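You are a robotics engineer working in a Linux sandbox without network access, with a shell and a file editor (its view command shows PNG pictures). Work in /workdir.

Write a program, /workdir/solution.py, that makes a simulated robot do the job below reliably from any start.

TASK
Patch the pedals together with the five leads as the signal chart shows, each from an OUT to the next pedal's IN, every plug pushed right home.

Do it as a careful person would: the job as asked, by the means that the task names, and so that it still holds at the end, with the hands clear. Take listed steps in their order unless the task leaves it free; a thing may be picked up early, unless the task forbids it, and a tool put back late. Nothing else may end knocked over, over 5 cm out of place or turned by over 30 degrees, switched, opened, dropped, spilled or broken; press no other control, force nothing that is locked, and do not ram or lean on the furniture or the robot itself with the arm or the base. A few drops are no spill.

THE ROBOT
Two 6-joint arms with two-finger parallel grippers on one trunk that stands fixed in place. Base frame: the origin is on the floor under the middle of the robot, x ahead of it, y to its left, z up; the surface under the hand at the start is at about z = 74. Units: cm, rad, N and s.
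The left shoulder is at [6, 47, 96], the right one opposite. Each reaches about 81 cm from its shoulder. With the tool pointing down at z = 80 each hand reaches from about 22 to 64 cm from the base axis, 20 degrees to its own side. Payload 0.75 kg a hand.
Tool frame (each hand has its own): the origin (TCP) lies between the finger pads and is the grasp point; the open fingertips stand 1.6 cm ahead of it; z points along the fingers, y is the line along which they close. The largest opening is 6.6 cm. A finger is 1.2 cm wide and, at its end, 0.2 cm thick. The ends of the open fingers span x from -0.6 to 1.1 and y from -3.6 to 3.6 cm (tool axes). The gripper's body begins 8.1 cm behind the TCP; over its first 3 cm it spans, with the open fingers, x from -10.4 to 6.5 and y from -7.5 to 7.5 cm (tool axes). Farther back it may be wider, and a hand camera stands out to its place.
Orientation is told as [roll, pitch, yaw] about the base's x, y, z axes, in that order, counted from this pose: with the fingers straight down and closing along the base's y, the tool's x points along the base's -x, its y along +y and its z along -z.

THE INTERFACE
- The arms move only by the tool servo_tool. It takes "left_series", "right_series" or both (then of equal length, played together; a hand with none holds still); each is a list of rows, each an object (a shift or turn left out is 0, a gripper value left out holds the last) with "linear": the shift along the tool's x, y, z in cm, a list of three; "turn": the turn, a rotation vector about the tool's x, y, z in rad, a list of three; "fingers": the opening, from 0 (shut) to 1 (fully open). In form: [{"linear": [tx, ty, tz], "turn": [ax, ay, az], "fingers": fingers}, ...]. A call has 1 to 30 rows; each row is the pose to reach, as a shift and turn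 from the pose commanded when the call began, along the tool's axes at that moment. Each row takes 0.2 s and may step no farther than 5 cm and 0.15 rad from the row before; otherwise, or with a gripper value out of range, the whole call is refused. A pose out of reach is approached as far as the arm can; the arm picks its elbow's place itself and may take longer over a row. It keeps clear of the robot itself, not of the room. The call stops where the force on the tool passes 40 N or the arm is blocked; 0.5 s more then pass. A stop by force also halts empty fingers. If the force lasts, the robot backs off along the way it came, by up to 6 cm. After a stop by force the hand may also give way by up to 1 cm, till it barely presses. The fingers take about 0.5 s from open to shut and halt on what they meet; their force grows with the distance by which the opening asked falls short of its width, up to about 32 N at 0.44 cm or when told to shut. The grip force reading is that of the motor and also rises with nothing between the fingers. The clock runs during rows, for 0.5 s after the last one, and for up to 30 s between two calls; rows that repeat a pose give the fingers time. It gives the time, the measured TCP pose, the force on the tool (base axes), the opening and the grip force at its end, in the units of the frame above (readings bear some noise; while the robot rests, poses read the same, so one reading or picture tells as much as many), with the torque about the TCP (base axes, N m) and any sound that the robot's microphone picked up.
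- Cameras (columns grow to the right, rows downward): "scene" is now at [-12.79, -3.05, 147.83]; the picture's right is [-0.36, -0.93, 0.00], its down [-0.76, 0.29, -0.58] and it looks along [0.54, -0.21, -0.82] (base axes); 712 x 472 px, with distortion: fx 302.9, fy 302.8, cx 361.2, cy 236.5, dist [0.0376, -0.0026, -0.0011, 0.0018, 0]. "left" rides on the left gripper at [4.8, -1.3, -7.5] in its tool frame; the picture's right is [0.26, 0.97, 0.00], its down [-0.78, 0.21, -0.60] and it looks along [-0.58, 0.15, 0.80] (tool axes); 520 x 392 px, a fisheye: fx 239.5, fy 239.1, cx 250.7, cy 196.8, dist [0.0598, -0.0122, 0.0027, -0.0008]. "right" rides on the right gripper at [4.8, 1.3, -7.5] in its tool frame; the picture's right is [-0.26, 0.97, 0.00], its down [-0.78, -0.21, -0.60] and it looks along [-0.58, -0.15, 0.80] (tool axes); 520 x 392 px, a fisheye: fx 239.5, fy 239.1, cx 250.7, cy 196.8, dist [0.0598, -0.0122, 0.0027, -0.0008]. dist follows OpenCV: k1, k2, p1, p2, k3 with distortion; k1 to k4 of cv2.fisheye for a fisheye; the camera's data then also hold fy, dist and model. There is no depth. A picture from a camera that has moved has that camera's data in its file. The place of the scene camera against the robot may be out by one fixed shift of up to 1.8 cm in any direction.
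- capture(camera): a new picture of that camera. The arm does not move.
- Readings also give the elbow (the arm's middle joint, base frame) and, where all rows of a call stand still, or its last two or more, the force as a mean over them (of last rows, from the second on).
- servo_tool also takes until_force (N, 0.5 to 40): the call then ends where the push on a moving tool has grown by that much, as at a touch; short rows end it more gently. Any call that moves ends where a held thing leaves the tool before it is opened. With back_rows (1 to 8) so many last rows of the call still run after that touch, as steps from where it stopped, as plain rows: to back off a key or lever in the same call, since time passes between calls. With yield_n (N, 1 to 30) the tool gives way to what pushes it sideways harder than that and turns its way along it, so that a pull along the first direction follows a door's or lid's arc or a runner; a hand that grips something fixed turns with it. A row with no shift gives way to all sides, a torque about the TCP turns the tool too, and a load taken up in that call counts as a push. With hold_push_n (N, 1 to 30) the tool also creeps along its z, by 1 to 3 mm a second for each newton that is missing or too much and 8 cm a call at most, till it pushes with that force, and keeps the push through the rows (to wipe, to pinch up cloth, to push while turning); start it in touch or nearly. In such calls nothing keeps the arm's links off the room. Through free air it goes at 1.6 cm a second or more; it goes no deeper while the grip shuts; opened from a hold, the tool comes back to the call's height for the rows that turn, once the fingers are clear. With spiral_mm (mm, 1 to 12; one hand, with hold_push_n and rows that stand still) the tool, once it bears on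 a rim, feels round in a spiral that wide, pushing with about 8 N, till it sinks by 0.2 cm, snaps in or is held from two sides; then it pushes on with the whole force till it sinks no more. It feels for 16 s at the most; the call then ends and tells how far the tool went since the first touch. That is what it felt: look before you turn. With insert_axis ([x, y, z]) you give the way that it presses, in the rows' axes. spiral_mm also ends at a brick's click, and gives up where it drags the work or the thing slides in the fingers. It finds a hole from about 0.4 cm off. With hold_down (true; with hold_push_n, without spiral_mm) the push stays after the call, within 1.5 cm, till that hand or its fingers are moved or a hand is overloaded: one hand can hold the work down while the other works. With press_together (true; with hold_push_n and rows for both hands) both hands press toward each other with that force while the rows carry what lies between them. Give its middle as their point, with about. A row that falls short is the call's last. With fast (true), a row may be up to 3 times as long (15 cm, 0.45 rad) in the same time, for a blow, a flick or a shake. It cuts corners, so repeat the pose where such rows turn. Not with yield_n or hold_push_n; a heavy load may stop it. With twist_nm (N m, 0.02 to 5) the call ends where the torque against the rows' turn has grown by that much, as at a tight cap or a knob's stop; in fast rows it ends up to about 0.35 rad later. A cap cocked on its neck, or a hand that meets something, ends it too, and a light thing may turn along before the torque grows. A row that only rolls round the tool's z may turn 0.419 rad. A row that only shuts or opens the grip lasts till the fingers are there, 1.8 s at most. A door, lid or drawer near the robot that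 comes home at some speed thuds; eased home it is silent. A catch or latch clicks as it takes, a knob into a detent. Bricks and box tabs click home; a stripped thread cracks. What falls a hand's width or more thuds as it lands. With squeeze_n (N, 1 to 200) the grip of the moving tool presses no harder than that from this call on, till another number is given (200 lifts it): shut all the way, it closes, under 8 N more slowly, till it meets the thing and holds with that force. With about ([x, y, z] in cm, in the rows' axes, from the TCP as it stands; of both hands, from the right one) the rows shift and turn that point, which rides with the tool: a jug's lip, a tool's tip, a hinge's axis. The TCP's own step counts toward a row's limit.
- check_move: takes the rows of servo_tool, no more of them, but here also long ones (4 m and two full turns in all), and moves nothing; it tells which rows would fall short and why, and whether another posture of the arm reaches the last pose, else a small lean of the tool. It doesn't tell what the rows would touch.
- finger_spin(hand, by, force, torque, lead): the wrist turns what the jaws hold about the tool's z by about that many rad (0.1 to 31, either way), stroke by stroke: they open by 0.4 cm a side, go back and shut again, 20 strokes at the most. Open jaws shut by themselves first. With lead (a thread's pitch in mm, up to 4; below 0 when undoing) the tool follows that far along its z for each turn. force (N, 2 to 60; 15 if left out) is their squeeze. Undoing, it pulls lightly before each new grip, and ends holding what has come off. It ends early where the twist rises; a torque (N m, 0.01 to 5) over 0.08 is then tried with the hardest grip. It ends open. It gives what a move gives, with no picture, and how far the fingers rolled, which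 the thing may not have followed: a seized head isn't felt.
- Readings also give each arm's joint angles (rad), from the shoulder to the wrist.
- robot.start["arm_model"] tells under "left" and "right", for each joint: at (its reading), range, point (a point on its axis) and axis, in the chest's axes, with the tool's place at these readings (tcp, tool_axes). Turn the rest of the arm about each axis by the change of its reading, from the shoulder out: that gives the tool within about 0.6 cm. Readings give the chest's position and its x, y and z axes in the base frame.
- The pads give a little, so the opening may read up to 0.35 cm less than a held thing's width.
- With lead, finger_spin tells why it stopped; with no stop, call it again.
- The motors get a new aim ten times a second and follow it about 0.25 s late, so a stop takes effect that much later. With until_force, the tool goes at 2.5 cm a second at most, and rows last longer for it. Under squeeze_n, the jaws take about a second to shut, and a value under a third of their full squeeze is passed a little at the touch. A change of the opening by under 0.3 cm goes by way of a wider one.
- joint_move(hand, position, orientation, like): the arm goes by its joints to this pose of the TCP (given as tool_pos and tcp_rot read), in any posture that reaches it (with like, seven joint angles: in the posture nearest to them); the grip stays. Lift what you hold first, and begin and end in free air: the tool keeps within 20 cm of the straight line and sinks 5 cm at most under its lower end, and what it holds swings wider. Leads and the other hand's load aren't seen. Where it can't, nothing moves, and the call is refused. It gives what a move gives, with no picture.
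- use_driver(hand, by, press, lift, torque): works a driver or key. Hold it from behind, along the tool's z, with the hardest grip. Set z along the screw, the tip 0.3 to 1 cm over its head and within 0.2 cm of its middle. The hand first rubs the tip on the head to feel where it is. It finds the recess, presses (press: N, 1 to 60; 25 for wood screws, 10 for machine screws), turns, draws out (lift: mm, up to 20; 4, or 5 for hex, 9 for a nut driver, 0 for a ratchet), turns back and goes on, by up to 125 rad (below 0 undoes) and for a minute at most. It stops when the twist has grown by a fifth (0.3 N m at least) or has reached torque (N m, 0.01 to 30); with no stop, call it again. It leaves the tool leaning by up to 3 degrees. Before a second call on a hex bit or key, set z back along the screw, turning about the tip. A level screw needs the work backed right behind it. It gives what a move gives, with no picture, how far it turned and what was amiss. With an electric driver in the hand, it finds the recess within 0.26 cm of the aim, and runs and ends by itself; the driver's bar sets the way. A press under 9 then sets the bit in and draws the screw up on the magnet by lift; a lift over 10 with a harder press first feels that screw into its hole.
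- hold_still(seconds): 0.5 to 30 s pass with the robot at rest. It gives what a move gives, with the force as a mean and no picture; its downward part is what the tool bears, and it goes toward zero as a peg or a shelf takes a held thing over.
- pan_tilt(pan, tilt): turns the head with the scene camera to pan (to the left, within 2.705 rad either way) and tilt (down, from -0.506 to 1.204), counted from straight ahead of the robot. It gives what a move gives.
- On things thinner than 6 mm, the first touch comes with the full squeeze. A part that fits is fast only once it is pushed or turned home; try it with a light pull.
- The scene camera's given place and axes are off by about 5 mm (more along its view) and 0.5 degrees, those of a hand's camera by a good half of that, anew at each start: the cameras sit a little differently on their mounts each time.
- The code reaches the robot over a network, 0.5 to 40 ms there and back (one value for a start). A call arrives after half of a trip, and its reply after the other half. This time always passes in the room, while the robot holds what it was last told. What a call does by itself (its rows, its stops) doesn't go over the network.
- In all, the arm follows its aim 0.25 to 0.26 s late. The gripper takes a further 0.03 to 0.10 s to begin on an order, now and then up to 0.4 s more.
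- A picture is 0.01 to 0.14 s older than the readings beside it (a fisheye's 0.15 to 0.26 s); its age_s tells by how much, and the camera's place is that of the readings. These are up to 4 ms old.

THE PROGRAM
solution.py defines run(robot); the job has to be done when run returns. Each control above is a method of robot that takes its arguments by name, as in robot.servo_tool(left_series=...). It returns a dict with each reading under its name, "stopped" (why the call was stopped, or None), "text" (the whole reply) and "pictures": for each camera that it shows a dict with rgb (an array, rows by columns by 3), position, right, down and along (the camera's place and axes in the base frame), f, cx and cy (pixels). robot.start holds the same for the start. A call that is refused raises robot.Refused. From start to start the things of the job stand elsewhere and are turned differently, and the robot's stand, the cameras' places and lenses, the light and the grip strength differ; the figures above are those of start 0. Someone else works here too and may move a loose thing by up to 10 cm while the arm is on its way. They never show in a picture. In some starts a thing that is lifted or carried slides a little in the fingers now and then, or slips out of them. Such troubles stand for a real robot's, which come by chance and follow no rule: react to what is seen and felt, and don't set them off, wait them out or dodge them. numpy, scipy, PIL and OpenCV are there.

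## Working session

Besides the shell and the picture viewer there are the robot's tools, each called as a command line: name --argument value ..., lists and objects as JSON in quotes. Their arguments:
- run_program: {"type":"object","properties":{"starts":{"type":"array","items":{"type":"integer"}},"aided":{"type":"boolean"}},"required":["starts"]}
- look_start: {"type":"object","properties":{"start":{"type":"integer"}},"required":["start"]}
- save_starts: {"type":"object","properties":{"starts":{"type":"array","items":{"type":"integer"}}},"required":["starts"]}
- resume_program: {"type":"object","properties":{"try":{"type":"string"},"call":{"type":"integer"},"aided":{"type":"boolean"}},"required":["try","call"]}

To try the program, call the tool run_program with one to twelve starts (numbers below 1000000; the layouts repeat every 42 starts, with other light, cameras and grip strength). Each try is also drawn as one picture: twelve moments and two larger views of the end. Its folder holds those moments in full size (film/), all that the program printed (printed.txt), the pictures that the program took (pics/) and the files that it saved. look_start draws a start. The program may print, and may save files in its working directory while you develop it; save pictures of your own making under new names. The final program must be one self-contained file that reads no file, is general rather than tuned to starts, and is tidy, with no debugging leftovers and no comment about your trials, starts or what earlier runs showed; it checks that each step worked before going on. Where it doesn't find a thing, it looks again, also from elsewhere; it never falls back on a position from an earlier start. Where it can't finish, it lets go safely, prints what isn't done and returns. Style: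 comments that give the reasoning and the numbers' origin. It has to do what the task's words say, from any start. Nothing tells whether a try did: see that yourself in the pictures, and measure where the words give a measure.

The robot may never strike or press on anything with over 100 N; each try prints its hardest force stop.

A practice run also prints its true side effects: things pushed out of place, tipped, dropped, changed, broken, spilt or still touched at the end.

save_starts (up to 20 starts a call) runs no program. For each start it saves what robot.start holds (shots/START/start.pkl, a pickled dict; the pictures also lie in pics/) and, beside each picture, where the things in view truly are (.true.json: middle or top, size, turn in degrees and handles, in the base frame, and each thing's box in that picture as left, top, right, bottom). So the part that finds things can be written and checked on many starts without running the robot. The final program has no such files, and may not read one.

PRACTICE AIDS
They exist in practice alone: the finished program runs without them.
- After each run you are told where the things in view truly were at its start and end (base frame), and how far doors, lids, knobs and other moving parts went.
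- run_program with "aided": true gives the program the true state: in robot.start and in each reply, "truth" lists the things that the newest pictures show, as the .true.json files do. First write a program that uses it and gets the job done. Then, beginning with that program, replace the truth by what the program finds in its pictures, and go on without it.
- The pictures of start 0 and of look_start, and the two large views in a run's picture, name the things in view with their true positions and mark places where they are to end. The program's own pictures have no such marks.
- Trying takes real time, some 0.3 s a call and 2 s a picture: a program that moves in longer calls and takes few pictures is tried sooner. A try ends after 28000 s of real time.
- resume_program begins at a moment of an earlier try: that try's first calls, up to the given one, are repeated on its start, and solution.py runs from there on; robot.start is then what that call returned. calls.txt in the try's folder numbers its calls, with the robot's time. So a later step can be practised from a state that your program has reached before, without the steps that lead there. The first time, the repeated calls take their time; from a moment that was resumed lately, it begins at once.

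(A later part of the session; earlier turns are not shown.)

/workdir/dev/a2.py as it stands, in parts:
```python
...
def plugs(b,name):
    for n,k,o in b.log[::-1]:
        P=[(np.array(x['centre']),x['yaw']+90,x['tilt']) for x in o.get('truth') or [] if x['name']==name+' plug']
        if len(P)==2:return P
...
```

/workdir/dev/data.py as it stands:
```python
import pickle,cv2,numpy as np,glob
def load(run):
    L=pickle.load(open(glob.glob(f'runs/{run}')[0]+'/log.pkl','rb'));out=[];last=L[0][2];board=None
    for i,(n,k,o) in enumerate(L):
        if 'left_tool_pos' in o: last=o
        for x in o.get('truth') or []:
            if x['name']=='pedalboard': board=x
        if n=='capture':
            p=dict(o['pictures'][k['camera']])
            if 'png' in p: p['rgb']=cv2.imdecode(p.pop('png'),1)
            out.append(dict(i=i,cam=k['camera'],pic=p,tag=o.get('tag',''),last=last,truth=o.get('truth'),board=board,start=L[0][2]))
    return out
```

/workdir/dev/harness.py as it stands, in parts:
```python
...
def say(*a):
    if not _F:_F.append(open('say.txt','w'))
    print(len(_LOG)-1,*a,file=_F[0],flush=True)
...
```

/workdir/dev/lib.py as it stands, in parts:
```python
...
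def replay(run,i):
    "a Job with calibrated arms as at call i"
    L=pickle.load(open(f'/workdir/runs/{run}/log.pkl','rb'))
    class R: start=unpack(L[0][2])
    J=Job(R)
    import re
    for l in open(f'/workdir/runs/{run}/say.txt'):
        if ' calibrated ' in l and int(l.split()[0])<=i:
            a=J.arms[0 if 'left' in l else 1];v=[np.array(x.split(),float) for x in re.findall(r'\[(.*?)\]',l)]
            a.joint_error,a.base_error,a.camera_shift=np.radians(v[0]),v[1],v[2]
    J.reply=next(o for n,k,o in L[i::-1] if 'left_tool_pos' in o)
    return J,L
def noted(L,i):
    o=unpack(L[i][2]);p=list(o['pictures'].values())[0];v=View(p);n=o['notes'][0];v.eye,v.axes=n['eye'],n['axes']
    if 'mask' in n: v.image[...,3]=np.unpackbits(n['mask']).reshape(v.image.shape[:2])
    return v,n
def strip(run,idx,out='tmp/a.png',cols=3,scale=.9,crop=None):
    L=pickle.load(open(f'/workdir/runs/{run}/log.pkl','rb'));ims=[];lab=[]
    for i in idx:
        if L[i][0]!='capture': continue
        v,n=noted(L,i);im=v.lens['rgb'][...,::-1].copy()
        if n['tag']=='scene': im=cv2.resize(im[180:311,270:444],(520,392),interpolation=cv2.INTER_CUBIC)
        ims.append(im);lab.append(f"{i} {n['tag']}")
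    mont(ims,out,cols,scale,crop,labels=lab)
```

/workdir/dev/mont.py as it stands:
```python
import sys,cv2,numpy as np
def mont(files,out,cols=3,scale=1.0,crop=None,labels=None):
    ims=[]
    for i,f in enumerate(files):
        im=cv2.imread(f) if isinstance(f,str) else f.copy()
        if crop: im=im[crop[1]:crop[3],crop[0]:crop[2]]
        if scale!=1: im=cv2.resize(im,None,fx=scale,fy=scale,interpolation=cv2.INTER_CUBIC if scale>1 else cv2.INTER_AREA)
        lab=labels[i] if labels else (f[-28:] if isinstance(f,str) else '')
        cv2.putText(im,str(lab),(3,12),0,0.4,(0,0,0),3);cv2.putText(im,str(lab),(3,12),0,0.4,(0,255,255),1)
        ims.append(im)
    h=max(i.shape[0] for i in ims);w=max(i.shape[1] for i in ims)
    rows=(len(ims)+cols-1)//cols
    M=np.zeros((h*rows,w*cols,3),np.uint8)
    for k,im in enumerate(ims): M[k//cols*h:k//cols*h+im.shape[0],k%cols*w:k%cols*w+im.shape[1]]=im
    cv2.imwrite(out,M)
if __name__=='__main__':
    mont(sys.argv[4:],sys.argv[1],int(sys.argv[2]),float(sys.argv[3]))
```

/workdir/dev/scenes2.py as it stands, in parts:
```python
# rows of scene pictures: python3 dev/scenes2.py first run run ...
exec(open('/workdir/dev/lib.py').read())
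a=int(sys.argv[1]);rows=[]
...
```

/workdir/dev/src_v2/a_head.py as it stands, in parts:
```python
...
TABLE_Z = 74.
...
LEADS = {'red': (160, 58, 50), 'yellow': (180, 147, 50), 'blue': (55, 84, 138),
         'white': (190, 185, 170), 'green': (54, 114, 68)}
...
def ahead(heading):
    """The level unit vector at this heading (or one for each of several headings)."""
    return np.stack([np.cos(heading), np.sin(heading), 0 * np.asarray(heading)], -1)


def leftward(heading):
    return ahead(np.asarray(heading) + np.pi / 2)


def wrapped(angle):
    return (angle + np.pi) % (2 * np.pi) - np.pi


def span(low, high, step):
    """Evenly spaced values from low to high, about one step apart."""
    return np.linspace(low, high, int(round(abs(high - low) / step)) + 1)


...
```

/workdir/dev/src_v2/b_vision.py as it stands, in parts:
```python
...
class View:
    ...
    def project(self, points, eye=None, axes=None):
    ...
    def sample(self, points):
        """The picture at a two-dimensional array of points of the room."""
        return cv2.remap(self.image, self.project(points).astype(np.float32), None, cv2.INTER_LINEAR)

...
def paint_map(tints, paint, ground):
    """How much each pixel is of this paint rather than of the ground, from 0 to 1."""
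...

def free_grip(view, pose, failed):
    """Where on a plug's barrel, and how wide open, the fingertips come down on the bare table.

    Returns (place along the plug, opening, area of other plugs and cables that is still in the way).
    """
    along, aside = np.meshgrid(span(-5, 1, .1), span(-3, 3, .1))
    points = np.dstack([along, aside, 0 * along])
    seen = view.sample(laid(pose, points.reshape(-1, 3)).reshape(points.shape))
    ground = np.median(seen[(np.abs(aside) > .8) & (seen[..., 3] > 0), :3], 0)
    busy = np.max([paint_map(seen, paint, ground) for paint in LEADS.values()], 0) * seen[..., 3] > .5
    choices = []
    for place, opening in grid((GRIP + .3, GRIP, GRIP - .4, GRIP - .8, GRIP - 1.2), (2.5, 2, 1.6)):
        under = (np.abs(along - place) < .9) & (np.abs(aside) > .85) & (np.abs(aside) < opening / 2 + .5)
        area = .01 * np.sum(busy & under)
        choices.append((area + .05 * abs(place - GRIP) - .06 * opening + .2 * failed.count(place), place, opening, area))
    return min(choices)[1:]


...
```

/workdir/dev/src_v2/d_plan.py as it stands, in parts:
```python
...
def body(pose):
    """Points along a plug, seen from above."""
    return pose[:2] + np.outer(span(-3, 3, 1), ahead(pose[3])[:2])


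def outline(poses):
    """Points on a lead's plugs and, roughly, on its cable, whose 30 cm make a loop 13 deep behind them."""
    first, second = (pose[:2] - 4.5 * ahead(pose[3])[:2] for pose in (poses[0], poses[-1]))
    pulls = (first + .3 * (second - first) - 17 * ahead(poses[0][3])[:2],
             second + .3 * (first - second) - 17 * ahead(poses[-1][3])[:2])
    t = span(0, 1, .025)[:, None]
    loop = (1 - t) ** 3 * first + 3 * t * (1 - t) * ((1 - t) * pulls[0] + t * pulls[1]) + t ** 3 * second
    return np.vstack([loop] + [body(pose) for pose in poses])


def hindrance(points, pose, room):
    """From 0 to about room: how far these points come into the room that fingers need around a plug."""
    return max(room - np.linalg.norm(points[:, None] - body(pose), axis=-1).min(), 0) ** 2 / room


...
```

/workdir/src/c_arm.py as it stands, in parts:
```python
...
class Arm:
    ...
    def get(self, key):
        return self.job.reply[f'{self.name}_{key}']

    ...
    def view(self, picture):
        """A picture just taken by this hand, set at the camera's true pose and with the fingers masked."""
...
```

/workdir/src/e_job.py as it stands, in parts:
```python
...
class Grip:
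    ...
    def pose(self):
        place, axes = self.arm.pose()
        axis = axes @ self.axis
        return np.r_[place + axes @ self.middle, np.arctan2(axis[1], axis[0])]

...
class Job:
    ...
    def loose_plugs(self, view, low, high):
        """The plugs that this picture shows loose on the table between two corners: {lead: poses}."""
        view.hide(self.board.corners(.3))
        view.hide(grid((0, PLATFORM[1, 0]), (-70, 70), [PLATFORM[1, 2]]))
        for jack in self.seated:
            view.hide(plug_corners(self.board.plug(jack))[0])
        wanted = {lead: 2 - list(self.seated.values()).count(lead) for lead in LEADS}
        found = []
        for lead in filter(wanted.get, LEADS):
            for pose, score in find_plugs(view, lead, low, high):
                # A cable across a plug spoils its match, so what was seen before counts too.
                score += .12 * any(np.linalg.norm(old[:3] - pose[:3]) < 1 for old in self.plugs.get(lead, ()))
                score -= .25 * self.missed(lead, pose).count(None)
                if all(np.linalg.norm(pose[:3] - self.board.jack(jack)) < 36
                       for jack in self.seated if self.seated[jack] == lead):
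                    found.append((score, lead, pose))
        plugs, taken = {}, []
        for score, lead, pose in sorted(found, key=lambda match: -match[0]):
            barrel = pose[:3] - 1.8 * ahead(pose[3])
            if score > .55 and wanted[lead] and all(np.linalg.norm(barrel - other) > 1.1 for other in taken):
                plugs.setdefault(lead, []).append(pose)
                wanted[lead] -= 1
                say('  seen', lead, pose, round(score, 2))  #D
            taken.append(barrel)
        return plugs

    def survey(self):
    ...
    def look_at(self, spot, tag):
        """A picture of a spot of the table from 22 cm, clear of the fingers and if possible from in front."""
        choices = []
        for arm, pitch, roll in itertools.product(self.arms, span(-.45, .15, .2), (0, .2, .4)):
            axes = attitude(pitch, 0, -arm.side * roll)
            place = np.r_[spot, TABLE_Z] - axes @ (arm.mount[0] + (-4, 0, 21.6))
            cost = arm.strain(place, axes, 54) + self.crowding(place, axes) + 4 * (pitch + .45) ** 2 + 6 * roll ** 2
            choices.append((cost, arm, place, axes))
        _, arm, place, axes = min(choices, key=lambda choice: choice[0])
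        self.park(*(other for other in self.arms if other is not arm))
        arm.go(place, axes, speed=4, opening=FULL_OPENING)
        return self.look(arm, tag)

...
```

run_program --starts '[85,86,88,90,91,95,96,58,143,146,151,73]' --aided false

```text
start 85: the program ran to its end; ended at 58 s after 31 calls; force stops 0; side effects: none; picture: runs/019_start85/film.png
truly, at the start (base frame, cm): red patch lead middle [20.5, 34.0, 74.3]; red plug middle [31.3, 39.6, 74.6], turned -75.0 degrees; red plug middle [32.6, 34.6, 74.6], turned -75.0 degrees; yellow patch lead middle [25.0, 24.5, 74.3]; yellow plug middle [37.1, 24.1, 74.6], turned -104.0 degrees; yellow plug middle [35.8, 19.1, 74.6], turned -104.0 degrees; blue patch lead middle [22.2, 3.2, 74.5]; blue plug middle [31.7, 10.6, 74.6], turned -64.0 degrees; blue plug middle [33.9, 5.9, 74.6], turned -64.0 degrees; white patch lead middle [19.9, 0.4, 74.4]; white plug middle [31.9, 0.9, 74.6], turned -98.0 degrees; white plug middle [31.1, -4.3, 74.6], turned -101.0 degrees; green patch lead middle [24.8, -20.2, 74.3]; green plug middle [33.6, -11.9, 74.6], turned -59.0 degrees; green plug middle [36.3, -16.4, 74.6], turned -59.0 degrees; pedalboard middle [49.6, 11.5, 78.5], turned -92.0 degrees
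truly, at the end (base frame, cm): red patch lead middle [20.5, 34.0, 74.3]; red plug middle [31.3, 39.6, 74.6], turned -75.0 degrees; red plug middle [32.6, 34.6, 74.6], turned -75.0 degrees; yellow patch lead middle [25.0, 24.5, 74.3]; yellow plug middle [37.1, 24.1, 74.6], turned -104.0 degrees; yellow plug middle [35.8, 19.1, 74.6], turned -104.0 degrees; blue patch lead middle [22.2, 3.2, 74.5]; blue plug middle [31.7, 10.6, 74.6], turned -64.0 degrees; blue plug middle [33.9, 5.9, 74.6], turned -64.0 degrees; white patch lead middle [19.9, 0.4, 74.4]; white plug middle [31.9, 0.9, 74.6], turned -98.0 degrees; white plug middle [31.1, -4.3, 74.6], turned -101.0 degrees; green patch lead middle [24.8, -20.2, 74.3]; green plug middle [33.6, -11.9, 74.6], turned -59.0 degrees; green plug middle [36.3, -16.4, 74.6], turned -59.0 degrees; valve holder middle [36.5, -75.4, 75.3], turned -90.0 degrees

start 86: the program ran to its end; ended at 62 s after 33 calls; force stops 0; side effects: none; picture: runs/019_start86/film.png
truly, at the start (base frame, cm): red patch lead middle [23.4, 32.1, 74.3]; red plug middle [35.3, 29.9, 74.6], turned -113.0 degrees; red plug middle [33.2, 25.1, 74.6], turned -113.0 degrees; yellow patch lead middle [24.4, 12.2, 74.3]; yellow plug middle [34.5, 18.8, 74.6], turned -69.0 degrees; yellow plug middle [36.4, 13.9, 74.6], turned -69.0 degrees; blue patch lead middle [28.1, 1.3, 74.4]; blue plug middle [38.9, 7.0, 74.6], turned -74.0 degrees; blue plug middle [40.1, 2.0, 74.6], turned -74.0 degrees; white patch lead middle [33.2, -3.5, 74.5]; white plug middle [44.1, -8.3, 74.6], turned -125.0 degrees; white plug middle [42.0, -11.5, 74.6], turned -120.0 degrees; green patch lead middle [32.6, -27.3, 74.3]; green plug middle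 [44.6, -26.0, 74.6], turned -96.0 degrees; green plug middle [44.0, -31.2, 74.6], turned -96.0 degrees; pedalboard middle [57.2, 0.3, 78.5], turned -91.0 degrees
truly, at the end (base frame, cm): red patch lead middle [23.4, 32.1, 74.3]; red plug middle [35.3, 29.9, 74.6], turned -113.0 degrees; red plug middle [33.2, 25.1, 74.6], turned -113.0 degrees; yellow patch lead middle [24.4, 12.2, 74.3]; yellow plug middle [34.5, 18.8, 74.6], turned -69.0 degrees; yellow plug middle [36.4, 13.9, 74.6], turned -69.0 degrees; blue patch lead middle [28.1, 1.3, 74.4]; blue plug middle [38.9, 7.0, 74.6], turned -74.0 degrees; blue plug middle [40.1, 2.0, 74.6], turned -74.0 degrees; white patch lead middle [33.2, -3.5, 74.5]; white plug middle [44.1, -8.3, 74.6], turned -125.0 degrees; white plug middle [42.0, -11.5, 74.6], turned -120.0 degrees; green patch lead middle [32.6, -27.3, 74.3]; green plug middle [44.6, -26.0, 74.6], turned -96.0 degrees; green plug middle [44.0, -31.2, 74.6], turned -96.0 degrees; valve holder middle [41.5, -80.4, 75.3], turned -90.0 degrees

start 88: the program ran to its end; ended at 73 s after 41 calls; force stops 0; side effects: none; picture: runs/019_start88/film.png
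truly, at the start (base frame, cm): red patch lead middle [25.2, 16.1, 74.3]; red plug middle [36.4, 20.6, 74.6], turned -80.0 degrees; red plug middle [37.3, 15.5, 74.6], turned -80.0 degrees; yellow patch lead middle [21.7, 7.9, 74.3]; yellow plug middle [33.2, 11.6, 74.6], turned -85.0 degrees; yellow plug middle [33.6, 6.4, 74.6], turned -85.0 degrees; blue patch lead middle [23.4, -9.4, 74.4]; blue plug middle [33.1, -3.6, 74.6], turned -78.0 degrees; blue plug middle [36.0, -8.1, 74.6], turned -73.0 degrees; white patch lead middle [22.1, -12.7, 74.5]; white plug middle [33.5, -16.2, 74.7], turned -120.0 degrees; white plug middle [31.4, -20.3, 74.6], turned -118.0 degrees; green patch lead middle [33.5, -41.9, 74.3]; green plug middle [42.8, -34.3, 74.6], turned -63.0 degrees; green plug middle [45.2, -38.9, 74.6], turned -63.0 degrees; pedalboard middle [50.9, -1.3, 78.5], turned -91.0 degrees
truly, at the end (base frame, cm): red patch lead middle [25.2, 16.1, 74.3]; red plug middle [36.4, 20.6, 74.6], turned -80.0 degrees; red plug middle [37.3, 15.5, 74.6], turned -80.0 degrees; yellow patch lead middle [21.7, 7.9, 74.3]; yellow plug middle [33.2, 11.6, 74.6], turned -85.0 degrees; yellow plug middle [33.6, 6.4, 74.6], turned -85.0 degrees; blue patch lead middle [23.4, -9.4, 74.4]; blue plug middle [33.1, -3.6, 74.6], turned -78.0 degrees; blue plug middle [36.0, -8.1, 74.6], turned -73.0 degrees; white patch lead middle [22.1, -12.7, 74.5]; white plug middle [33.5, -16.2, 74.7], turned -120.0 degrees; white plug middle [31.4, -20.3, 74.6], turned -118.0 degrees; green patch lead middle [33.5, -41.9, 74.3]; green plug middle [42.8, -34.3, 74.6], turned -63.0 degrees; green plug middle [45.2, -38.9, 74.6], turned -63.0 degrees; scrap tray middle [31.5, 75.3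, 75.5], turned -90.0 degrees

start 90: the program ran to its end; ended at 58 s after 31 calls; force stops 0; side effects: none; picture: runs/019_start90/film.png
truly, at the start (base frame, cm): red patch lead middle [23.9, 45.0, 74.3]; red plug middle [35.6, 42.0, 74.6], turned -117.0 degrees; red plug middle [33.2, 37.3, 74.6], turned -117.0 degrees; yellow patch lead middle [23.6, 28.7, 74.3]; yellow plug middle [35.6, 27.7, 74.6], turned -107.0 degrees; yellow plug middle [34.1, 22.7, 74.6], turned -107.0 degrees; blue patch lead middle [30.4, 13.1, 74.3]; blue plug middle [42.1, 16.3, 74.6], turned -87.0 degrees; blue plug middle [42.4, 11.1, 74.6], turned -87.0 degrees; white patch lead middle [27.3, -2.3, 74.5]; white plug middle [36.8, 5.1, 74.6], turned -64.0 degrees; white plug middle [39.1, 0.4, 74.6], turned -64.0 degrees; green patch lead middle [22.8, -5.2, 74.4]; green plug middle [34.3, -8.5, 74.6], turned -118.0 degrees; green plug middle [31.9, -13.3, 74.6], turned -118.0 degrees; pedalboard middle [54.3, 11.7, 78.5], turned -91.0 degrees
truly, at the end (base frame, cm): red patch lead middle [23.9, 45.0, 74.3]; red plug middle [35.6, 42.0, 74.6], turned -117.0 degrees; red plug middle [33.2, 37.3, 74.6], turned -117.0 degrees; yellow patch lead middle [23.6, 28.7, 74.3]; yellow plug middle [35.6, 27.7, 74.6], turned -107.0 degrees; yellow plug middle [34.1, 22.7, 74.6], turned -107.0 degrees; blue patch lead middle [30.4, 13.1, 74.3]; blue plug middle [42.1, 16.3, 74.6], turned -87.0 degrees; blue plug middle [42.4, 11.1, 74.6], turned -87.0 degrees; white patch lead middle [27.3, -2.3, 74.5]; white plug middle [36.8, 5.1, 74.6], turned -64.0 degrees; white plug middle [39.1, 0.4, 74.6], turned -64.0 degrees; green patch lead middle [22.8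, -5.2, 74.4]; green plug middle [34.3, -8.5, 74.6], turned -118.0 degrees; green plug middle [31.9, -13.3, 74.6], turned -118.0 degrees; valve holder middle [41.5, -70.4, 75.3], turned -90.0 degrees

start 91: the program ran to its end; ended at 57 s after 31 calls; force stops 0; side effects: none; picture: runs/019_start91/film.png
truly, at the start (base frame, cm): red patch lead middle [22.8, 26.5, 74.3]; red plug middle [32.0, 34.3, 74.6], turned -62.0 degrees; red plug middle [34.4, 29.7, 74.6], turned -62.0 degrees; yellow patch lead middle [21.9, 18.5, 74.3]; yellow plug middle [33.0, 23.1, 74.6], turned -80.0 degrees; yellow plug middle [33.9, 18.0, 74.6], turned -80.0 degrees; blue patch lead middle [23.8, 4.2, 74.4]; blue plug middle [33.1, 12.0, 74.6], turned -62.0 degrees; blue plug middle [35.5, 7.3, 74.6], turned -63.0 degrees; white patch lead middle [19.6, 3.5, 74.6]; white plug middle [31.4, 0.1, 74.7], turned -115.0 degrees; white plug middle [28.4, -4.3, 74.7], turned -118.0 degrees; green patch lead middle [19.6, -18.0, 74.3]; green plug middle [31.5, -15.8, 74.6], turned -91.0 degrees; green plug middle [31.3, -21.0, 74.6], turned -91.0 degrees; pedalboard middle [48.7, 9.4, 78.5], turned -91.0 degrees
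truly, at the end (base frame, cm): red patch lead middle [22.8, 26.5, 74.3]; red plug middle [32.0, 34.3, 74.6], turned -62.0 degrees; red plug middle [34.4, 29.7, 74.6], turned -62.0 degrees; yellow patch lead middle [21.9, 18.5, 74.3]; yellow plug middle [33.0, 23.1, 74.6], turned -80.0 degrees; yellow plug middle [33.9, 18.0, 74.6], turned -80.0 degrees; blue patch lead middle [23.8, 4.2, 74.4]; blue plug middle [33.1, 12.0, 74.6], turned -62.0 degrees; blue plug middle [35.5, 7.3, 74.6], turned -63.0 degrees; white patch lead middle [19.6, 3.5, 74.6]; white plug middle [31.4, 0.1, 74.7], turned -115.0 degrees; white plug middle [28.4, -4.3, 74.7], turned -118.0 degrees; green patch lead middle [19.6, -18.0, 74.3]; green plug middle [31.5, -15.8, 74.6], turned -91.0 degrees; green plug middle [31.3, -21.0, 74.6], turned -91.0 degrees; valve holder middle [36.5, -75.4, 75.3], turned -90.0 degrees

start 95: the program ran to its end; ended at 57 s after 31 calls; force stops 0; side effects: none; picture: runs/019_start95/film.png
truly, at the start (base frame, cm): red patch lead middle [19.0, 45.3, 74.3]; red plug middle [30.7, 42.3, 74.6], turned -117.0 degrees; red plug middle [28.4, 37.6, 74.6], turned -117.0 degrees; yellow patch lead middle [18.5, 25.8, 74.3]; yellow plug middle [30.3, 28.0, 74.6], turned -92.0 degrees; yellow plug middle [30.2, 22.8, 74.6], turned -92.0 degrees; blue patch lead middle [23.4, 10.3, 74.3]; blue plug middle [34.5, 15.0, 74.6], turned -80.0 degrees; blue plug middle [35.6, 10.0, 74.6], turned -78.0 degrees; white patch lead middle [21.0, 7.9, 74.5]; white plug middle [32.4, 3.6, 74.6], turned -124.0 degrees; white plug middle [29.1, -1.0, 74.6], turned -122.0 degrees; green patch lead middle [22.7, -7.7, 74.3]; green plug middle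 [34.0, -12.0, 74.6], turned -123.0 degrees; green plug middle [31.1, -16.4, 74.6], turned -123.0 degrees; pedalboard middle [51.3, 17.8, 78.5], turned -93.0 degrees
truly, at the end (base frame, cm): red patch lead middle [19.0, 45.3, 74.3]; red plug middle [30.7, 42.3, 74.6], turned -117.0 degrees; red plug middle [28.4, 37.6, 74.6], turned -117.0 degrees; yellow patch lead middle [18.5, 25.8, 74.3]; yellow plug middle [30.3, 28.0, 74.6], turned -92.0 degrees; yellow plug middle [30.2, 22.8, 74.6], turned -92.0 degrees; blue patch lead middle [23.4, 10.3, 74.3]; blue plug middle [34.5, 15.0, 74.6], turned -80.0 degrees; blue plug middle [35.6, 10.0, 74.6], turned -78.0 degrees; white patch lead middle [21.0, 7.9, 74.5]; white plug middle [32.4, 3.6, 74.6], turned -124.0 degrees; white plug middle [29.1, -1.0, 74.6], turned -122.0 degrees; green patch lead middle [22.7, -7.7, 74.3]; green plug middle [34.0, -12.0, 74.6], turned -123.0 degrees; green plug middle [31.1, -16.4, 74.6], turned -123.0 degrees; valve holder middle [36.5, -70.4, 75.3], turned -90.0 degrees

start 96: the program ran to its end; ended at 59 s after 31 calls; force stops 0; side effects: none; picture: runs/019_start96/film.png
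truly, at the start (base frame, cm): red patch lead middle [23.5, 17.8, 74.3]; red plug middle [33.1, 25.2, 74.6], turned -65.0 degrees; red plug middle [35.3, 20.4, 74.6], turned -65.0 degrees; yellow patch lead middle [20.5, 5.4, 74.5]; yellow plug middle [31.0, 11.6, 74.6], turned -69.0 degrees; yellow plug middle [32.2, 7.4, 74.7], turned -69.0 degrees; blue patch lead middle [23.3, 1.8, 74.3]; blue plug middle [35.6, 1.9, 74.6], turned -101.0 degrees; blue plug middle [34.1, -3.0, 74.6], turned -99.0 degrees; white patch lead middle [24.9, -12.4, 74.3]; white plug middle [36.9, -11.3, 74.6], turned -97.0 degrees; white plug middle [36.3, -16.4, 74.6], turned -97.0 degrees; green patch lead middle [22.1, -35.6, 74.3]; green plug middle [33.3, -31.1, 74.6], turned -80.0 degrees; green plug middle [34.2, -36.3, 74.6], turned -80.0 degrees; pedalboard middle [49.6, -2.7, 78.5], turned -90.0 degrees
truly, at the end (base frame, cm): red patch lead middle [23.5, 17.8, 74.3]; red plug middle [33.1, 25.2, 74.6], turned -65.0 degrees; red plug middle [35.3, 20.4, 74.6], turned -65.0 degrees; yellow patch lead middle [20.5, 5.4, 74.5]; yellow plug middle [31.0, 11.6, 74.6], turned -69.0 degrees; yellow plug middle [32.2, 7.4, 74.7], turned -69.0 degrees; blue patch lead middle [23.3, 1.8, 74.3]; blue plug middle [35.6, 1.9, 74.6], turned -101.0 degrees; blue plug middle [34.1, -3.0, 74.6], turned -99.0 degrees; white patch lead middle [24.9, -12.4, 74.3]; white plug middle [36.9, -11.3, 74.6], turned -97.0 degrees; white plug middle [36.3, -16.4, 74.6], turned -97.0 degrees; green patch lead middle [22.1, -35.6, 74.3]; green plug middle [33.3, -31.1, 74.6], turned -80.0 degrees; green plug middle [34.2, -36.3, 74.6], turned -80.0 degrees; scrap tray middle [31.5, 75.3, 75.5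], turned -90.0 degrees

start 58: the program ran to its end; ended at 56 s after 31 calls; force stops 0; side effects: none; picture: runs/019_start58/film.png
truly, at the start (base frame, cm): red patch lead middle [27.0, 24.8, 74.3]; red plug middle [35.6, 33.2, 74.6], turned -58.0 degrees; red plug middle [38.4, 28.8, 74.6], turned -58.0 degrees; yellow patch lead middle [27.6, 17.3, 74.3]; yellow plug middle [38.6, 22.2, 74.6], turned -79.0 degrees; yellow plug middle [39.6, 17.1, 74.6], turned -79.0 degrees; blue patch lead middle [31.2, 8.7, 74.3]; blue plug middle [42.8, 5.3, 74.6], turned -119.0 degrees; blue plug middle [40.3, 0.7, 74.6], turned -119.0 degrees; white patch lead middle [29.7, -10.8, 74.3]; white plug middle [41.3, -10.9, 74.6], turned -96.0 degrees; white plug middle [40.8, -16.1, 74.6], turned -96.0 degrees; green patch lead middle [21.7, -23.6, 74.3]; green plug middle [31.3, -16.4, 74.6], turned -65.0 degrees; green plug middle [33.5, -21.1, 74.6], turned -65.0 degrees; pedalboard middle [56.2, 9.2, 78.5], turned -93.0 degrees
truly, at the end (base frame, cm): red patch lead middle [27.0, 24.8, 74.3]; red plug middle [35.6, 33.2, 74.6], turned -58.0 degrees; red plug middle [38.4, 28.8, 74.6], turned -58.0 degrees; yellow patch lead middle [27.6, 17.3, 74.3]; yellow plug middle [38.6, 22.2, 74.6], turned -79.0 degrees; yellow plug middle [39.6, 17.1, 74.6], turned -79.0 degrees; blue patch lead middle [31.2, 8.7, 74.3]; blue plug middle [42.8, 5.3, 74.6], turned -119.0 degrees; blue plug middle [40.3, 0.7, 74.6], turned -119.0 degrees; white patch lead middle [29.7, -10.8, 74.3]; white plug middle [41.3, -10.9, 74.6], turned -96.0 degrees; white plug middle [40.8, -16.1, 74.6], turned -96.0 degrees; green patch lead middle [21.7, -23.6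, 74.3]; green plug middle [31.3, -16.4, 74.6], turned -65.0 degrees; green plug middle [33.5, -21.1, 74.6], turned -65.0 degrees

start 143: the program ran to its end; ended at 60 s after 31 calls; force stops 0; side effects: none; picture: runs/019_start143/film.png
truly, at the start (base frame, cm): red patch lead middle [25.5, 36.8, 74.3]; red plug middle [37.0, 33.2, 74.6], turned -120.0 degrees; red plug middle [34.4, 28.7, 74.6], turned -120.0 degrees; yellow patch lead middle [20.2, 5.8, 74.3]; yellow plug middle [30.8, 11.5, 74.6], turned -74.0 degrees; yellow plug middle [32.3, 6.5, 74.6], turned -74.0 degrees; blue patch lead middle [20.6, -2.7, 74.3]; blue plug middle [32.6, -1.2, 74.6], turned -95.0 degrees; blue plug middle [32.1, -6.4, 74.6], turned -95.0 degrees; white patch lead middle [24.1, -7.7, 74.5]; white plug middle [35.4, -12.0, 74.6], turned -123.0 degrees; white plug middle [32.5, -16.4, 74.6], turned -123.0 degrees; green patch lead middle [25.0, -32.6, 74.3]; green plug middle [36.8, -29.8, 74.6], turned -89.0 degrees; green plug middle [36.9, -35.0, 74.6], turned -89.0 degrees; pedalboard middle [50.1, -1.0, 78.5], turned -86.0 degrees
truly, at the end (base frame, cm): red patch lead middle [25.5, 36.8, 74.3]; red plug middle [37.0, 33.2, 74.6], turned -120.0 degrees; red plug middle [34.4, 28.7, 74.6], turned -120.0 degrees; yellow patch lead middle [20.2, 5.8, 74.3]; yellow plug middle [30.8, 11.5, 74.6], turned -74.0 degrees; yellow plug middle [32.3, 6.5, 74.6], turned -74.0 degrees; blue patch lead middle [20.6, -2.7, 74.3]; blue plug middle [32.6, -1.2, 74.6], turned -95.0 degrees; blue plug middle [32.1, -6.4, 74.6], turned -95.0 degrees; white patch lead middle [24.1, -7.7, 74.5]; white plug middle [35.4, -12.0, 74.6], turned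 -123.0 degrees; white plug middle [32.5, -16.4, 74.6], turned -123.0 degrees; green patch lead middle [25.0, -32.6, 74.3]; green plug middle [36.8, -29.8, 74.6], turned -89.0 degrees; green plug middle [36.9, -35.0, 74.6], turned -89.0 degrees; scrap tray middle [31.5, 80.3, 75.5], turned -90.0 degrees

start 146: the program ran to its end; ended at 66 s after 36 calls; force stops 0; side effects: none; picture: runs/019_start146/film.png
truly, at the start (base frame, cm): red patch lead middle [30.4, 30.6, 74.3]; red plug middle [39.9, 38.1, 74.6], turned -65.0 degrees; red plug middle [42.2, 33.4, 74.6], turned -64.0 degrees; yellow patch lead middle [32.7, 21.3, 74.3]; yellow plug middle [44.4, 24.2, 74.6], turned -89.0 degrees; yellow plug middle [44.5, 19.0, 74.6], turned -88.0 degrees; blue patch lead middle [28.3, -0.4, 74.5]; blue plug middle [40.2, 2.7, 74.6], turned -87.0 degrees; blue plug middle [40.1, -2.0, 74.6], turned -85.0 degrees; white patch lead middle [34.2, -3.5, 74.7]; white plug middle [44.1, -8.3, 74.7], turned 72.0 degrees; white plug middle [42.5, -11.9, 74.7], turned 38.0 degrees; green patch lead middle [22.1, -20.7, 74.3]; green plug middle [33.8, -17.8, 74.6], turned -88.0 degrees; green plug middle [34.0, -23.0, 74.6], turned -88.0 degrees; pedalboard middle [57.0, 2.0, 78.5], turned -92.0 degrees
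truly, at the end (base frame, cm): red patch lead middle [30.4, 30.6, 74.3]; red plug middle [39.9, 38.1, 74.6], turned -65.0 degrees; red plug middle [42.2, 33.4, 74.6], turned -64.0 degrees; yellow patch lead middle [32.7, 21.3, 74.3]; yellow plug middle [44.4, 24.2, 74.6], turned -89.0 degrees; yellow plug middle [44.5, 19.0, 74.6], turned -88.0 degrees; blue patch lead middle [28.3, -0.4, 74.5]; blue plug middle [40.2, 2.7, 74.6], turned -87.0 degrees; blue plug middle [40.1, -2.0, 74.6], turned -85.0 degrees; white patch lead middle [34.2, -3.5, 74.7]; white plug middle [44.1, -8.3, 74.7], turned 72.0 degrees; white plug middle [42.5, -11.9, 74.7], turned 38.0 degrees; green patch lead middle [22.1, -20.7, 74.3]; green plug middle [33.8, -17.8, 74.6], turned -88.0 degrees; green plug middle [34.0, -23.0, 74.6], turned -88.0 degrees

start 151: the program ran to its end; ended at 65 s after 34 calls; force stops 0; side effects: none; picture: runs/019_start151/film.png
truly, at the start (base frame, cm): red patch lead middle [21.2, 9.9, 74.4]; red plug middle [32.9, 13.5, 74.6], turned -86.0 degrees; red plug middle [33.1, 8.1, 74.7], turned -85.0 degrees; yellow patch lead middle [30.4, 7.2, 74.3]; yellow plug middle [42.1, 10.1, 74.6], turned -89.0 degrees; yellow plug middle [42.2, 4.9, 74.6], turned -89.0 degrees; blue patch lead middle [28.4, -10.7, 74.5]; blue plug middle [37.9, -3.1, 74.6], turned -62.0 degrees; blue plug middle [40.1, -7.7, 74.7], turned -63.0 degrees; white patch lead middle [28.7, -14.4, 74.5]; white plug middle [41.4, -15.3, 74.6], turned -105.0 degrees; white plug middle [38.6, -20.4, 74.6], turned -104.0 degrees; green patch lead middle [21.2, -34.1, 74.3]; green plug middle [32.3, -29.4, 74.6], turned -79.0 degrees; green plug middle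 [33.3, -34.5, 74.6], turned -79.0 degrees; pedalboard middle [54.7, -1.9, 78.5], turned -88.0 degrees
truly, at the end (base frame, cm): red patch lead middle [21.2, 9.9, 74.4]; red plug middle [32.9, 13.5, 74.6], turned -86.0 degrees; red plug middle [33.1, 8.1, 74.7], turned -85.0 degrees; yellow patch lead middle [30.4, 7.2, 74.3]; yellow plug middle [42.1, 10.1, 74.6], turned -89.0 degrees; yellow plug middle [42.2, 4.9, 74.6], turned -89.0 degrees; blue patch lead middle [28.4, -10.7, 74.5]; blue plug middle [37.9, -3.1, 74.6], turned -62.0 degrees; blue plug middle [40.1, -7.7, 74.7], turned -63.0 degrees; white patch lead middle [28.7, -14.4, 74.5]; white plug middle [41.4, -15.3, 74.6], turned -105.0 degrees; white plug middle [38.6, -20.4, 74.6], turned -104.0 degrees; green patch lead middle [21.2, -34.1, 74.3]; green plug middle [32.3, -29.4, 74.6], turned -79.0 degrees; green plug middle [33.3, -34.5, 74.6], turned -79.0 degrees; scrap tray middle [36.5, 75.3, 75.5], turned -90.0 degrees

start 73: the program ran to its end; ended at 60 s after 33 calls; force stops 0; side effects: none; picture: runs/019_start73/film.png
truly, at the start (base frame, cm): red patch lead middle [35.8, 49.8, 74.3]; red plug middle [47.8, 47.9, 74.6], turned -111.0 degrees; red plug middle [45.9, 43.1, 74.6], turned -111.0 degrees; yellow patch lead middle [32.6, 16.8, 74.3]; yellow plug middle [40.5, 25.9, 74.6], turned -53.0 degrees; yellow plug middle [43.6, 21.8, 74.6], turned -53.0 degrees; blue patch lead middle [31.7, 9.8, 74.7]; blue plug middle [43.3, 13.6, 74.6], turned -90.0 degrees; blue plug middle [43.3, 8.4, 74.6], turned -89.0 degrees; white patch lead middle [25.0, 1.4, 74.3]; white plug middle [34.8, 8.4, 74.6], turned -67.0 degrees; white plug middle [36.9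, 3.6, 74.6], turned -67.0 degrees; green patch lead middle [29.2, -9.8, 74.3]; green plug middle [40.5, -14.0, 74.6], turned -123.0 degrees; green plug middle [37.7, -18.4, 74.6], turned -122.0 degrees; pedalboard middle [56.2, 11.1, 78.5], turned -91.0 degrees
truly, at the end (base frame, cm): red patch lead middle [35.8, 49.8, 74.3]; red plug middle [47.8, 47.9, 74.6], turned -111.0 degrees; red plug middle [45.9, 43.1, 74.6], turned -111.0 degrees; yellow patch lead middle [32.6, 16.8, 74.3]; yellow plug middle [40.5, 25.9, 74.6], turned -53.0 degrees; yellow plug middle [43.6, 21.8, 74.6], turned -53.0 degrees; blue patch lead middle [31.7, 9.8, 74.7]; blue plug middle [43.3, 13.6, 74.6], turned -90.0 degrees; blue plug middle [43.3, 8.4, 74.6], turned -89.0 degrees; white patch lead middle [25.0, 1.4, 74.3]; white plug middle [34.8, 8.4, 74.6], turned -67.0 degrees; white plug middle [36.9, 3.6, 74.6], turned -67.0 degrees; green patch lead middle [29.2, -9.8, 74.3]; green plug middle [40.5, -14.0, 74.6], turned -123.0 degrees; green plug middle [37.7, -18.4, 74.6], turned -122.0 degrees; valve holder middle [41.5, -70.4, 75.3], turned -90.0 degrees
```

```bash
cd /workdir && cat > dev/t_cross.py <<'E'
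exec(open('/workdir/dev/lib.py').read())
ims=[];lab=[]
for r in sorted(glob.glob('runs/019*')):
    L=pickle.load(open(r+'/log.pkl','rb'))
    for i,(n,k,o) in enumerate(L):
        if n=='capture' and o.get('notes') and o['notes'][0]['tag'].startswith('cross'):
            v,N=noted(L,i);M=o['notes'][1];a,b=N['tag'].split()[1:];c=M['spot'];S=.075
            x,y=np.meshgrid(span(c[0]+12,c[0]-12,S),span(c[1]+11,c[1]-11,S),indexing='ij')
            pts=np.dstack([x,y,np.full(x.shape,74.4)]);px=v.project(pts).astype(np.float32)
            im=cv2.remap(v.lens['rgb'][...,::-1].copy(),px,None,cv2.INTER_CUBIC);im[v.sample(pts)[...,3]<.5]//=3
            P=lambda p:(int((c[1]+11-p[1])/S),int((c[0]+12-p[0])/S))
            for l in (a,b):
                for p in outline(M['plugs'][l]): cv2.circle(im,P(p),1,(255,0,255),-1)
            if 'crossings' in globals():
                for (top,low) in ((a,b),(b,a)):
                    for p,s in crossings(v,top,low,c): cv2.circle(im,P(p),9,(0,255,0),1);cv2.putText(im,'%s %.2f'%(top[0],s),(P(p)[0]+10,P(p)[1]),0,.45,(0,255,0),1)
            ims.append(im);lab.append(f"{int(r[14:])%42} {a} {b}")
mont(ims,'tmp/a.png',5,1,None,labels=lab)
E
python3 dev/t_cross.py; grep -h "REP\|TROUBLE\|  |" runs/019*/say.txt
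```

```text
28 REP blue white 0.1 [24.58 -5.96]
28 REP blue white 0.4 [39.81 -0.22]
30 REP white red 0.1 [43.29 33.45]
33 REP white yellow 0.4 [45.79 21.75]
28 REP blue white 0.1 [ 28.79 -13.77]
30 REP red yellow 0.1 [31.34  7.14]
28 REP green white 0.2 [ 32.02 -15.68]
28 REP blue white 0.4 [34.48  8.92]
30 REP blue yellow 1.1 [29.84 13.94]
28 REP blue white 0.2 [21.68  2.45]
28 REP blue white 0.3 [37.32  6.47]
30 REP white yellow 0.4 [36.23 16.07]
33 REP blue white 0.2 [27.15 -6.7 ]
35 REP white red 0.2 [35.64 21.12]
38 REP white yellow 0.0 [33.5   7.15]
28 REP green white 0.3 [25.88 -4.87]
28 REP blue white 0.3 [22.37  1.97]
28 REP blue white 0.1 [22.19 10.2 ]
28 REP blue yellow 0.7 [20.85  2.16]
```

View /workdir/tmp/a.png

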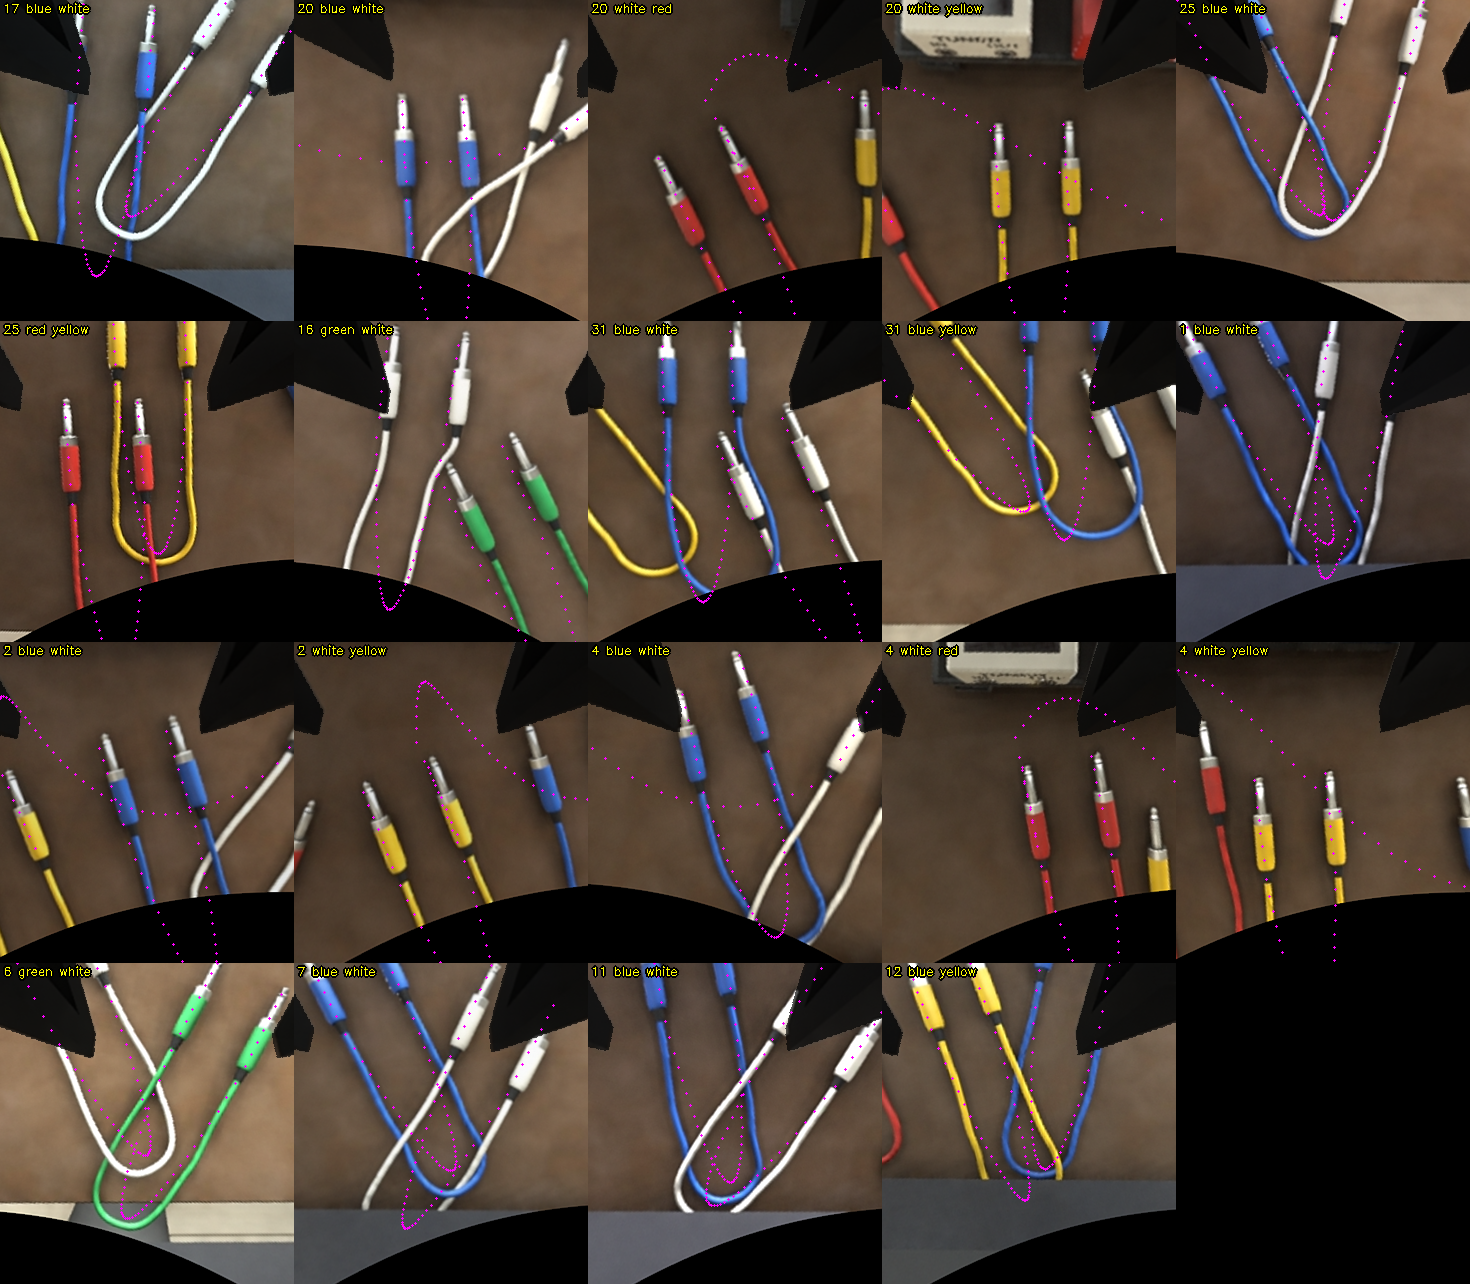

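```bash
cd /workdir && grep -h " seen " runs/019_start{146,86,88}/say.txt; python3 - <<'E'
def sub(f,a,b):
    s=open(f).read();assert s.count(a)==1,(f,a,s.count(a));open(f,'w').write(s.replace(a,b))
f='src/d_plan.py'
s=open(f).read();i=s.index('def outline');j=s.index('def hindrance')
open(f,'w').write(s[:i]+'''def cable(poses):
    """Roughly where a lead's cable runs, from plug to plug: two legs of 11 and, between them, a half circle."""
    first, last = (pose[:2] - 4.5 * ahead(pose[3])[:2] for pose in (poses[0], poses[-1]))
    heading = poses[0][3] + wrapped(poses[-1][3] - poses[0][3]) / 2
    apart = (first - last) @ leftward(heading)[:2]
    centre = (first + last) / 2 - np.sqrt(max(11 ** 2 - (abs(apart) / 2 - 2.6) ** 2, 0)) * ahead(heading)[:2]
    bend = centre + 2.6 * ahead(heading + np.copysign(span(.5, 1.5, .1) * np.pi, apart))[:, :2]
    return np.vstack([np.linspace(first, bend[0], 15), bend[1:-1], np.linspace(bend[-1], last, 15)])


def outline(poses):
    return np.vstack([cable(poses)] + [body(pose) for pose in poses])


def share_along(poses, point):
    """How far along a lead's cable a point lies, from 0 at its first plug to 1 at its last."""
    distances = np.linalg.norm(cable(poses) - point, axis=1)
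    return distances.argmin() / (len(distances) - 1)


'''+s[j:])
f='src/b_vision.py'
sub(f,'''def free_grip(view''','''def crossings(view, upper, lower, spot):
    """The points around a spot of the table where the upper lead's cable lies across the lower one's."""
    step = .1
    x, y = np.meshgrid(spot[0] + span(-12, 12, step), spot[1] + span(-12, 12, step))
    seen = view.sample(np.dstack([x, y, np.full(x.shape, TABLE_Z + .4)]))
    ground = np.median(seen[seen[..., 3] > 0, :3], 0)
    above, below = (cv2.GaussianBlur(paint_map(seen, LEADS[lead], ground) * seen[..., 3], None, 1)
                    for lead in (upper, lower))

    def both_ways(paint, angle, length):
        shift = np.rint(length / step * ahead(angle)[1::-1]).astype(int)
        return np.minimum(np.roll(paint, shift, (0, 1)), np.roll(paint, -shift, (0, 1)))

    # The upper cable runs through the point, and the lower one shows on both sides, at an angle to it.
    angles = span(0, np.pi, .1)[1:]
    through = np.array([np.minimum(above, both_ways(above, angle, .8)) for angle in angles])
    broken = np.array([np.maximum(both_ways(below, angle, .8), both_ways(below, angle, 1.3)) for angle in angles])
    score = np.max([np.minimum(through[k], broken[np.abs(np.sin(angles - angle)) > .35].max(0))
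                    for k, angle in enumerate(angles)], 0) - below
    found = []
    while score.max() > .4:
        peak = np.unravel_index(score.argmax(), score.shape)
        found.append((np.array([x[peak], y[peak]]), score.max()))
        score[np.hypot(x - x[peak], y - y[peak]) < 2] = 0
    return found


def free_grip(view''')
f='src/e_job.py'
sub(f,"""            if score > .55 and wanted[lead] and all(np.linalg.norm(barrel - other) > 1.1 for other in taken):
                plugs.setdefault(lead, []).append(pose)
                wanted[lead] -= 1
                say('  seen', lead, pose, round(score, 2))  #D
            taken.append(barrel)
""","""            if score > .55 and wanted[lead] and all(np.linalg.norm(barrel - other) > 1.1 for other in taken):
                plugs.setdefault(lead, []).append(pose)
                wanted[lead] -= 1
                taken += list(body(pose))  # its metal could pass for a white plug
                say('  seen', lead, pose, round(score, 2))  #D
            taken.append(barrel)
""")
sub(f,"""            barrel = pose[:3] - 1.8 * ahead(pose[3])
            if score""","""            barrel = pose[:2] - 1.8 * ahead(pose[3])[:2]
            if score""")
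sub(f,"(-4, 0, 21.6)","(-7, 0, 23)")
sub(f,"from 22 cm","from 24 cm")
E
python3 dev/t_cross.py
```

```text
28   seen green [ 34.92 -18.02  74.65   0.03] 0.89
28   seen blue [41.23  2.52 74.65  0.05] 0.88
28   seen green [ 35.13 -23.3   74.65   0.02] 0.88
28   seen white [ 44.06 -12.05  74.65  -0.9 ] 0.85
28   seen red [42.95 33.17 74.65  0.43] 0.82
28   seen red [40.71 37.85 74.65  0.44] 0.81
28   seen yellow [45.46 18.95 74.65  0.05] 0.78
28   seen blue [41.38 -2.12 74.65  0.08] 0.78
28   seen yellow [45.31 24.18 74.65  0.05] 0.76
28   seen white [43.77 33.46 74.65 -2.64] 0.64
28   seen blue [39.77  4.09 74.65  0.29] 0.89
28   seen blue [38.49  9.11 74.65  0.3 ] 0.89
28   seen white [43.86 -5.95 74.65 -0.61] 0.87
28   seen green [ 43.71 -28.66  74.65  -0.11] 0.86
28   seen red [32.97 27.26 74.65 -0.33] 0.84
28   seen green [ 44.16 -23.56  74.65  -0.13] 0.84
28   seen red [35.02 32.08 74.65 -0.34] 0.83
28   seen yellow [35.99 15.9  74.65  0.37] 0.81
28   seen yellow [34.14 20.75 74.65  0.37] 0.81
28   seen white [36.55 16.04 74.65 -2.73] 0.59
33   seen blue [32.28 -3.44 74.65  0.21] 0.89
33   seen white [ 32.98 -16.08  74.65  -0.51] 0.89
33   seen blue [35.24 -7.94 74.65  0.29] 0.89
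33   seen green [ 42.37 -34.35  74.65   0.48] 0.84
33   seen red [35.25 21.02 74.65  0.2 ] 0.82
33   seen yellow [32.13 11.89 74.65  0.11] 0.82
33   seen red [36.12 15.81 74.65  0.2 ] 0.82
33   seen green [ 44.8  -38.98  74.65   0.47] 0.8
33   seen yellow [32.66  6.67 74.65  0.1 ] 0.8
33   seen white [36.03 21.21 74.65 -2.94] 0.66
```

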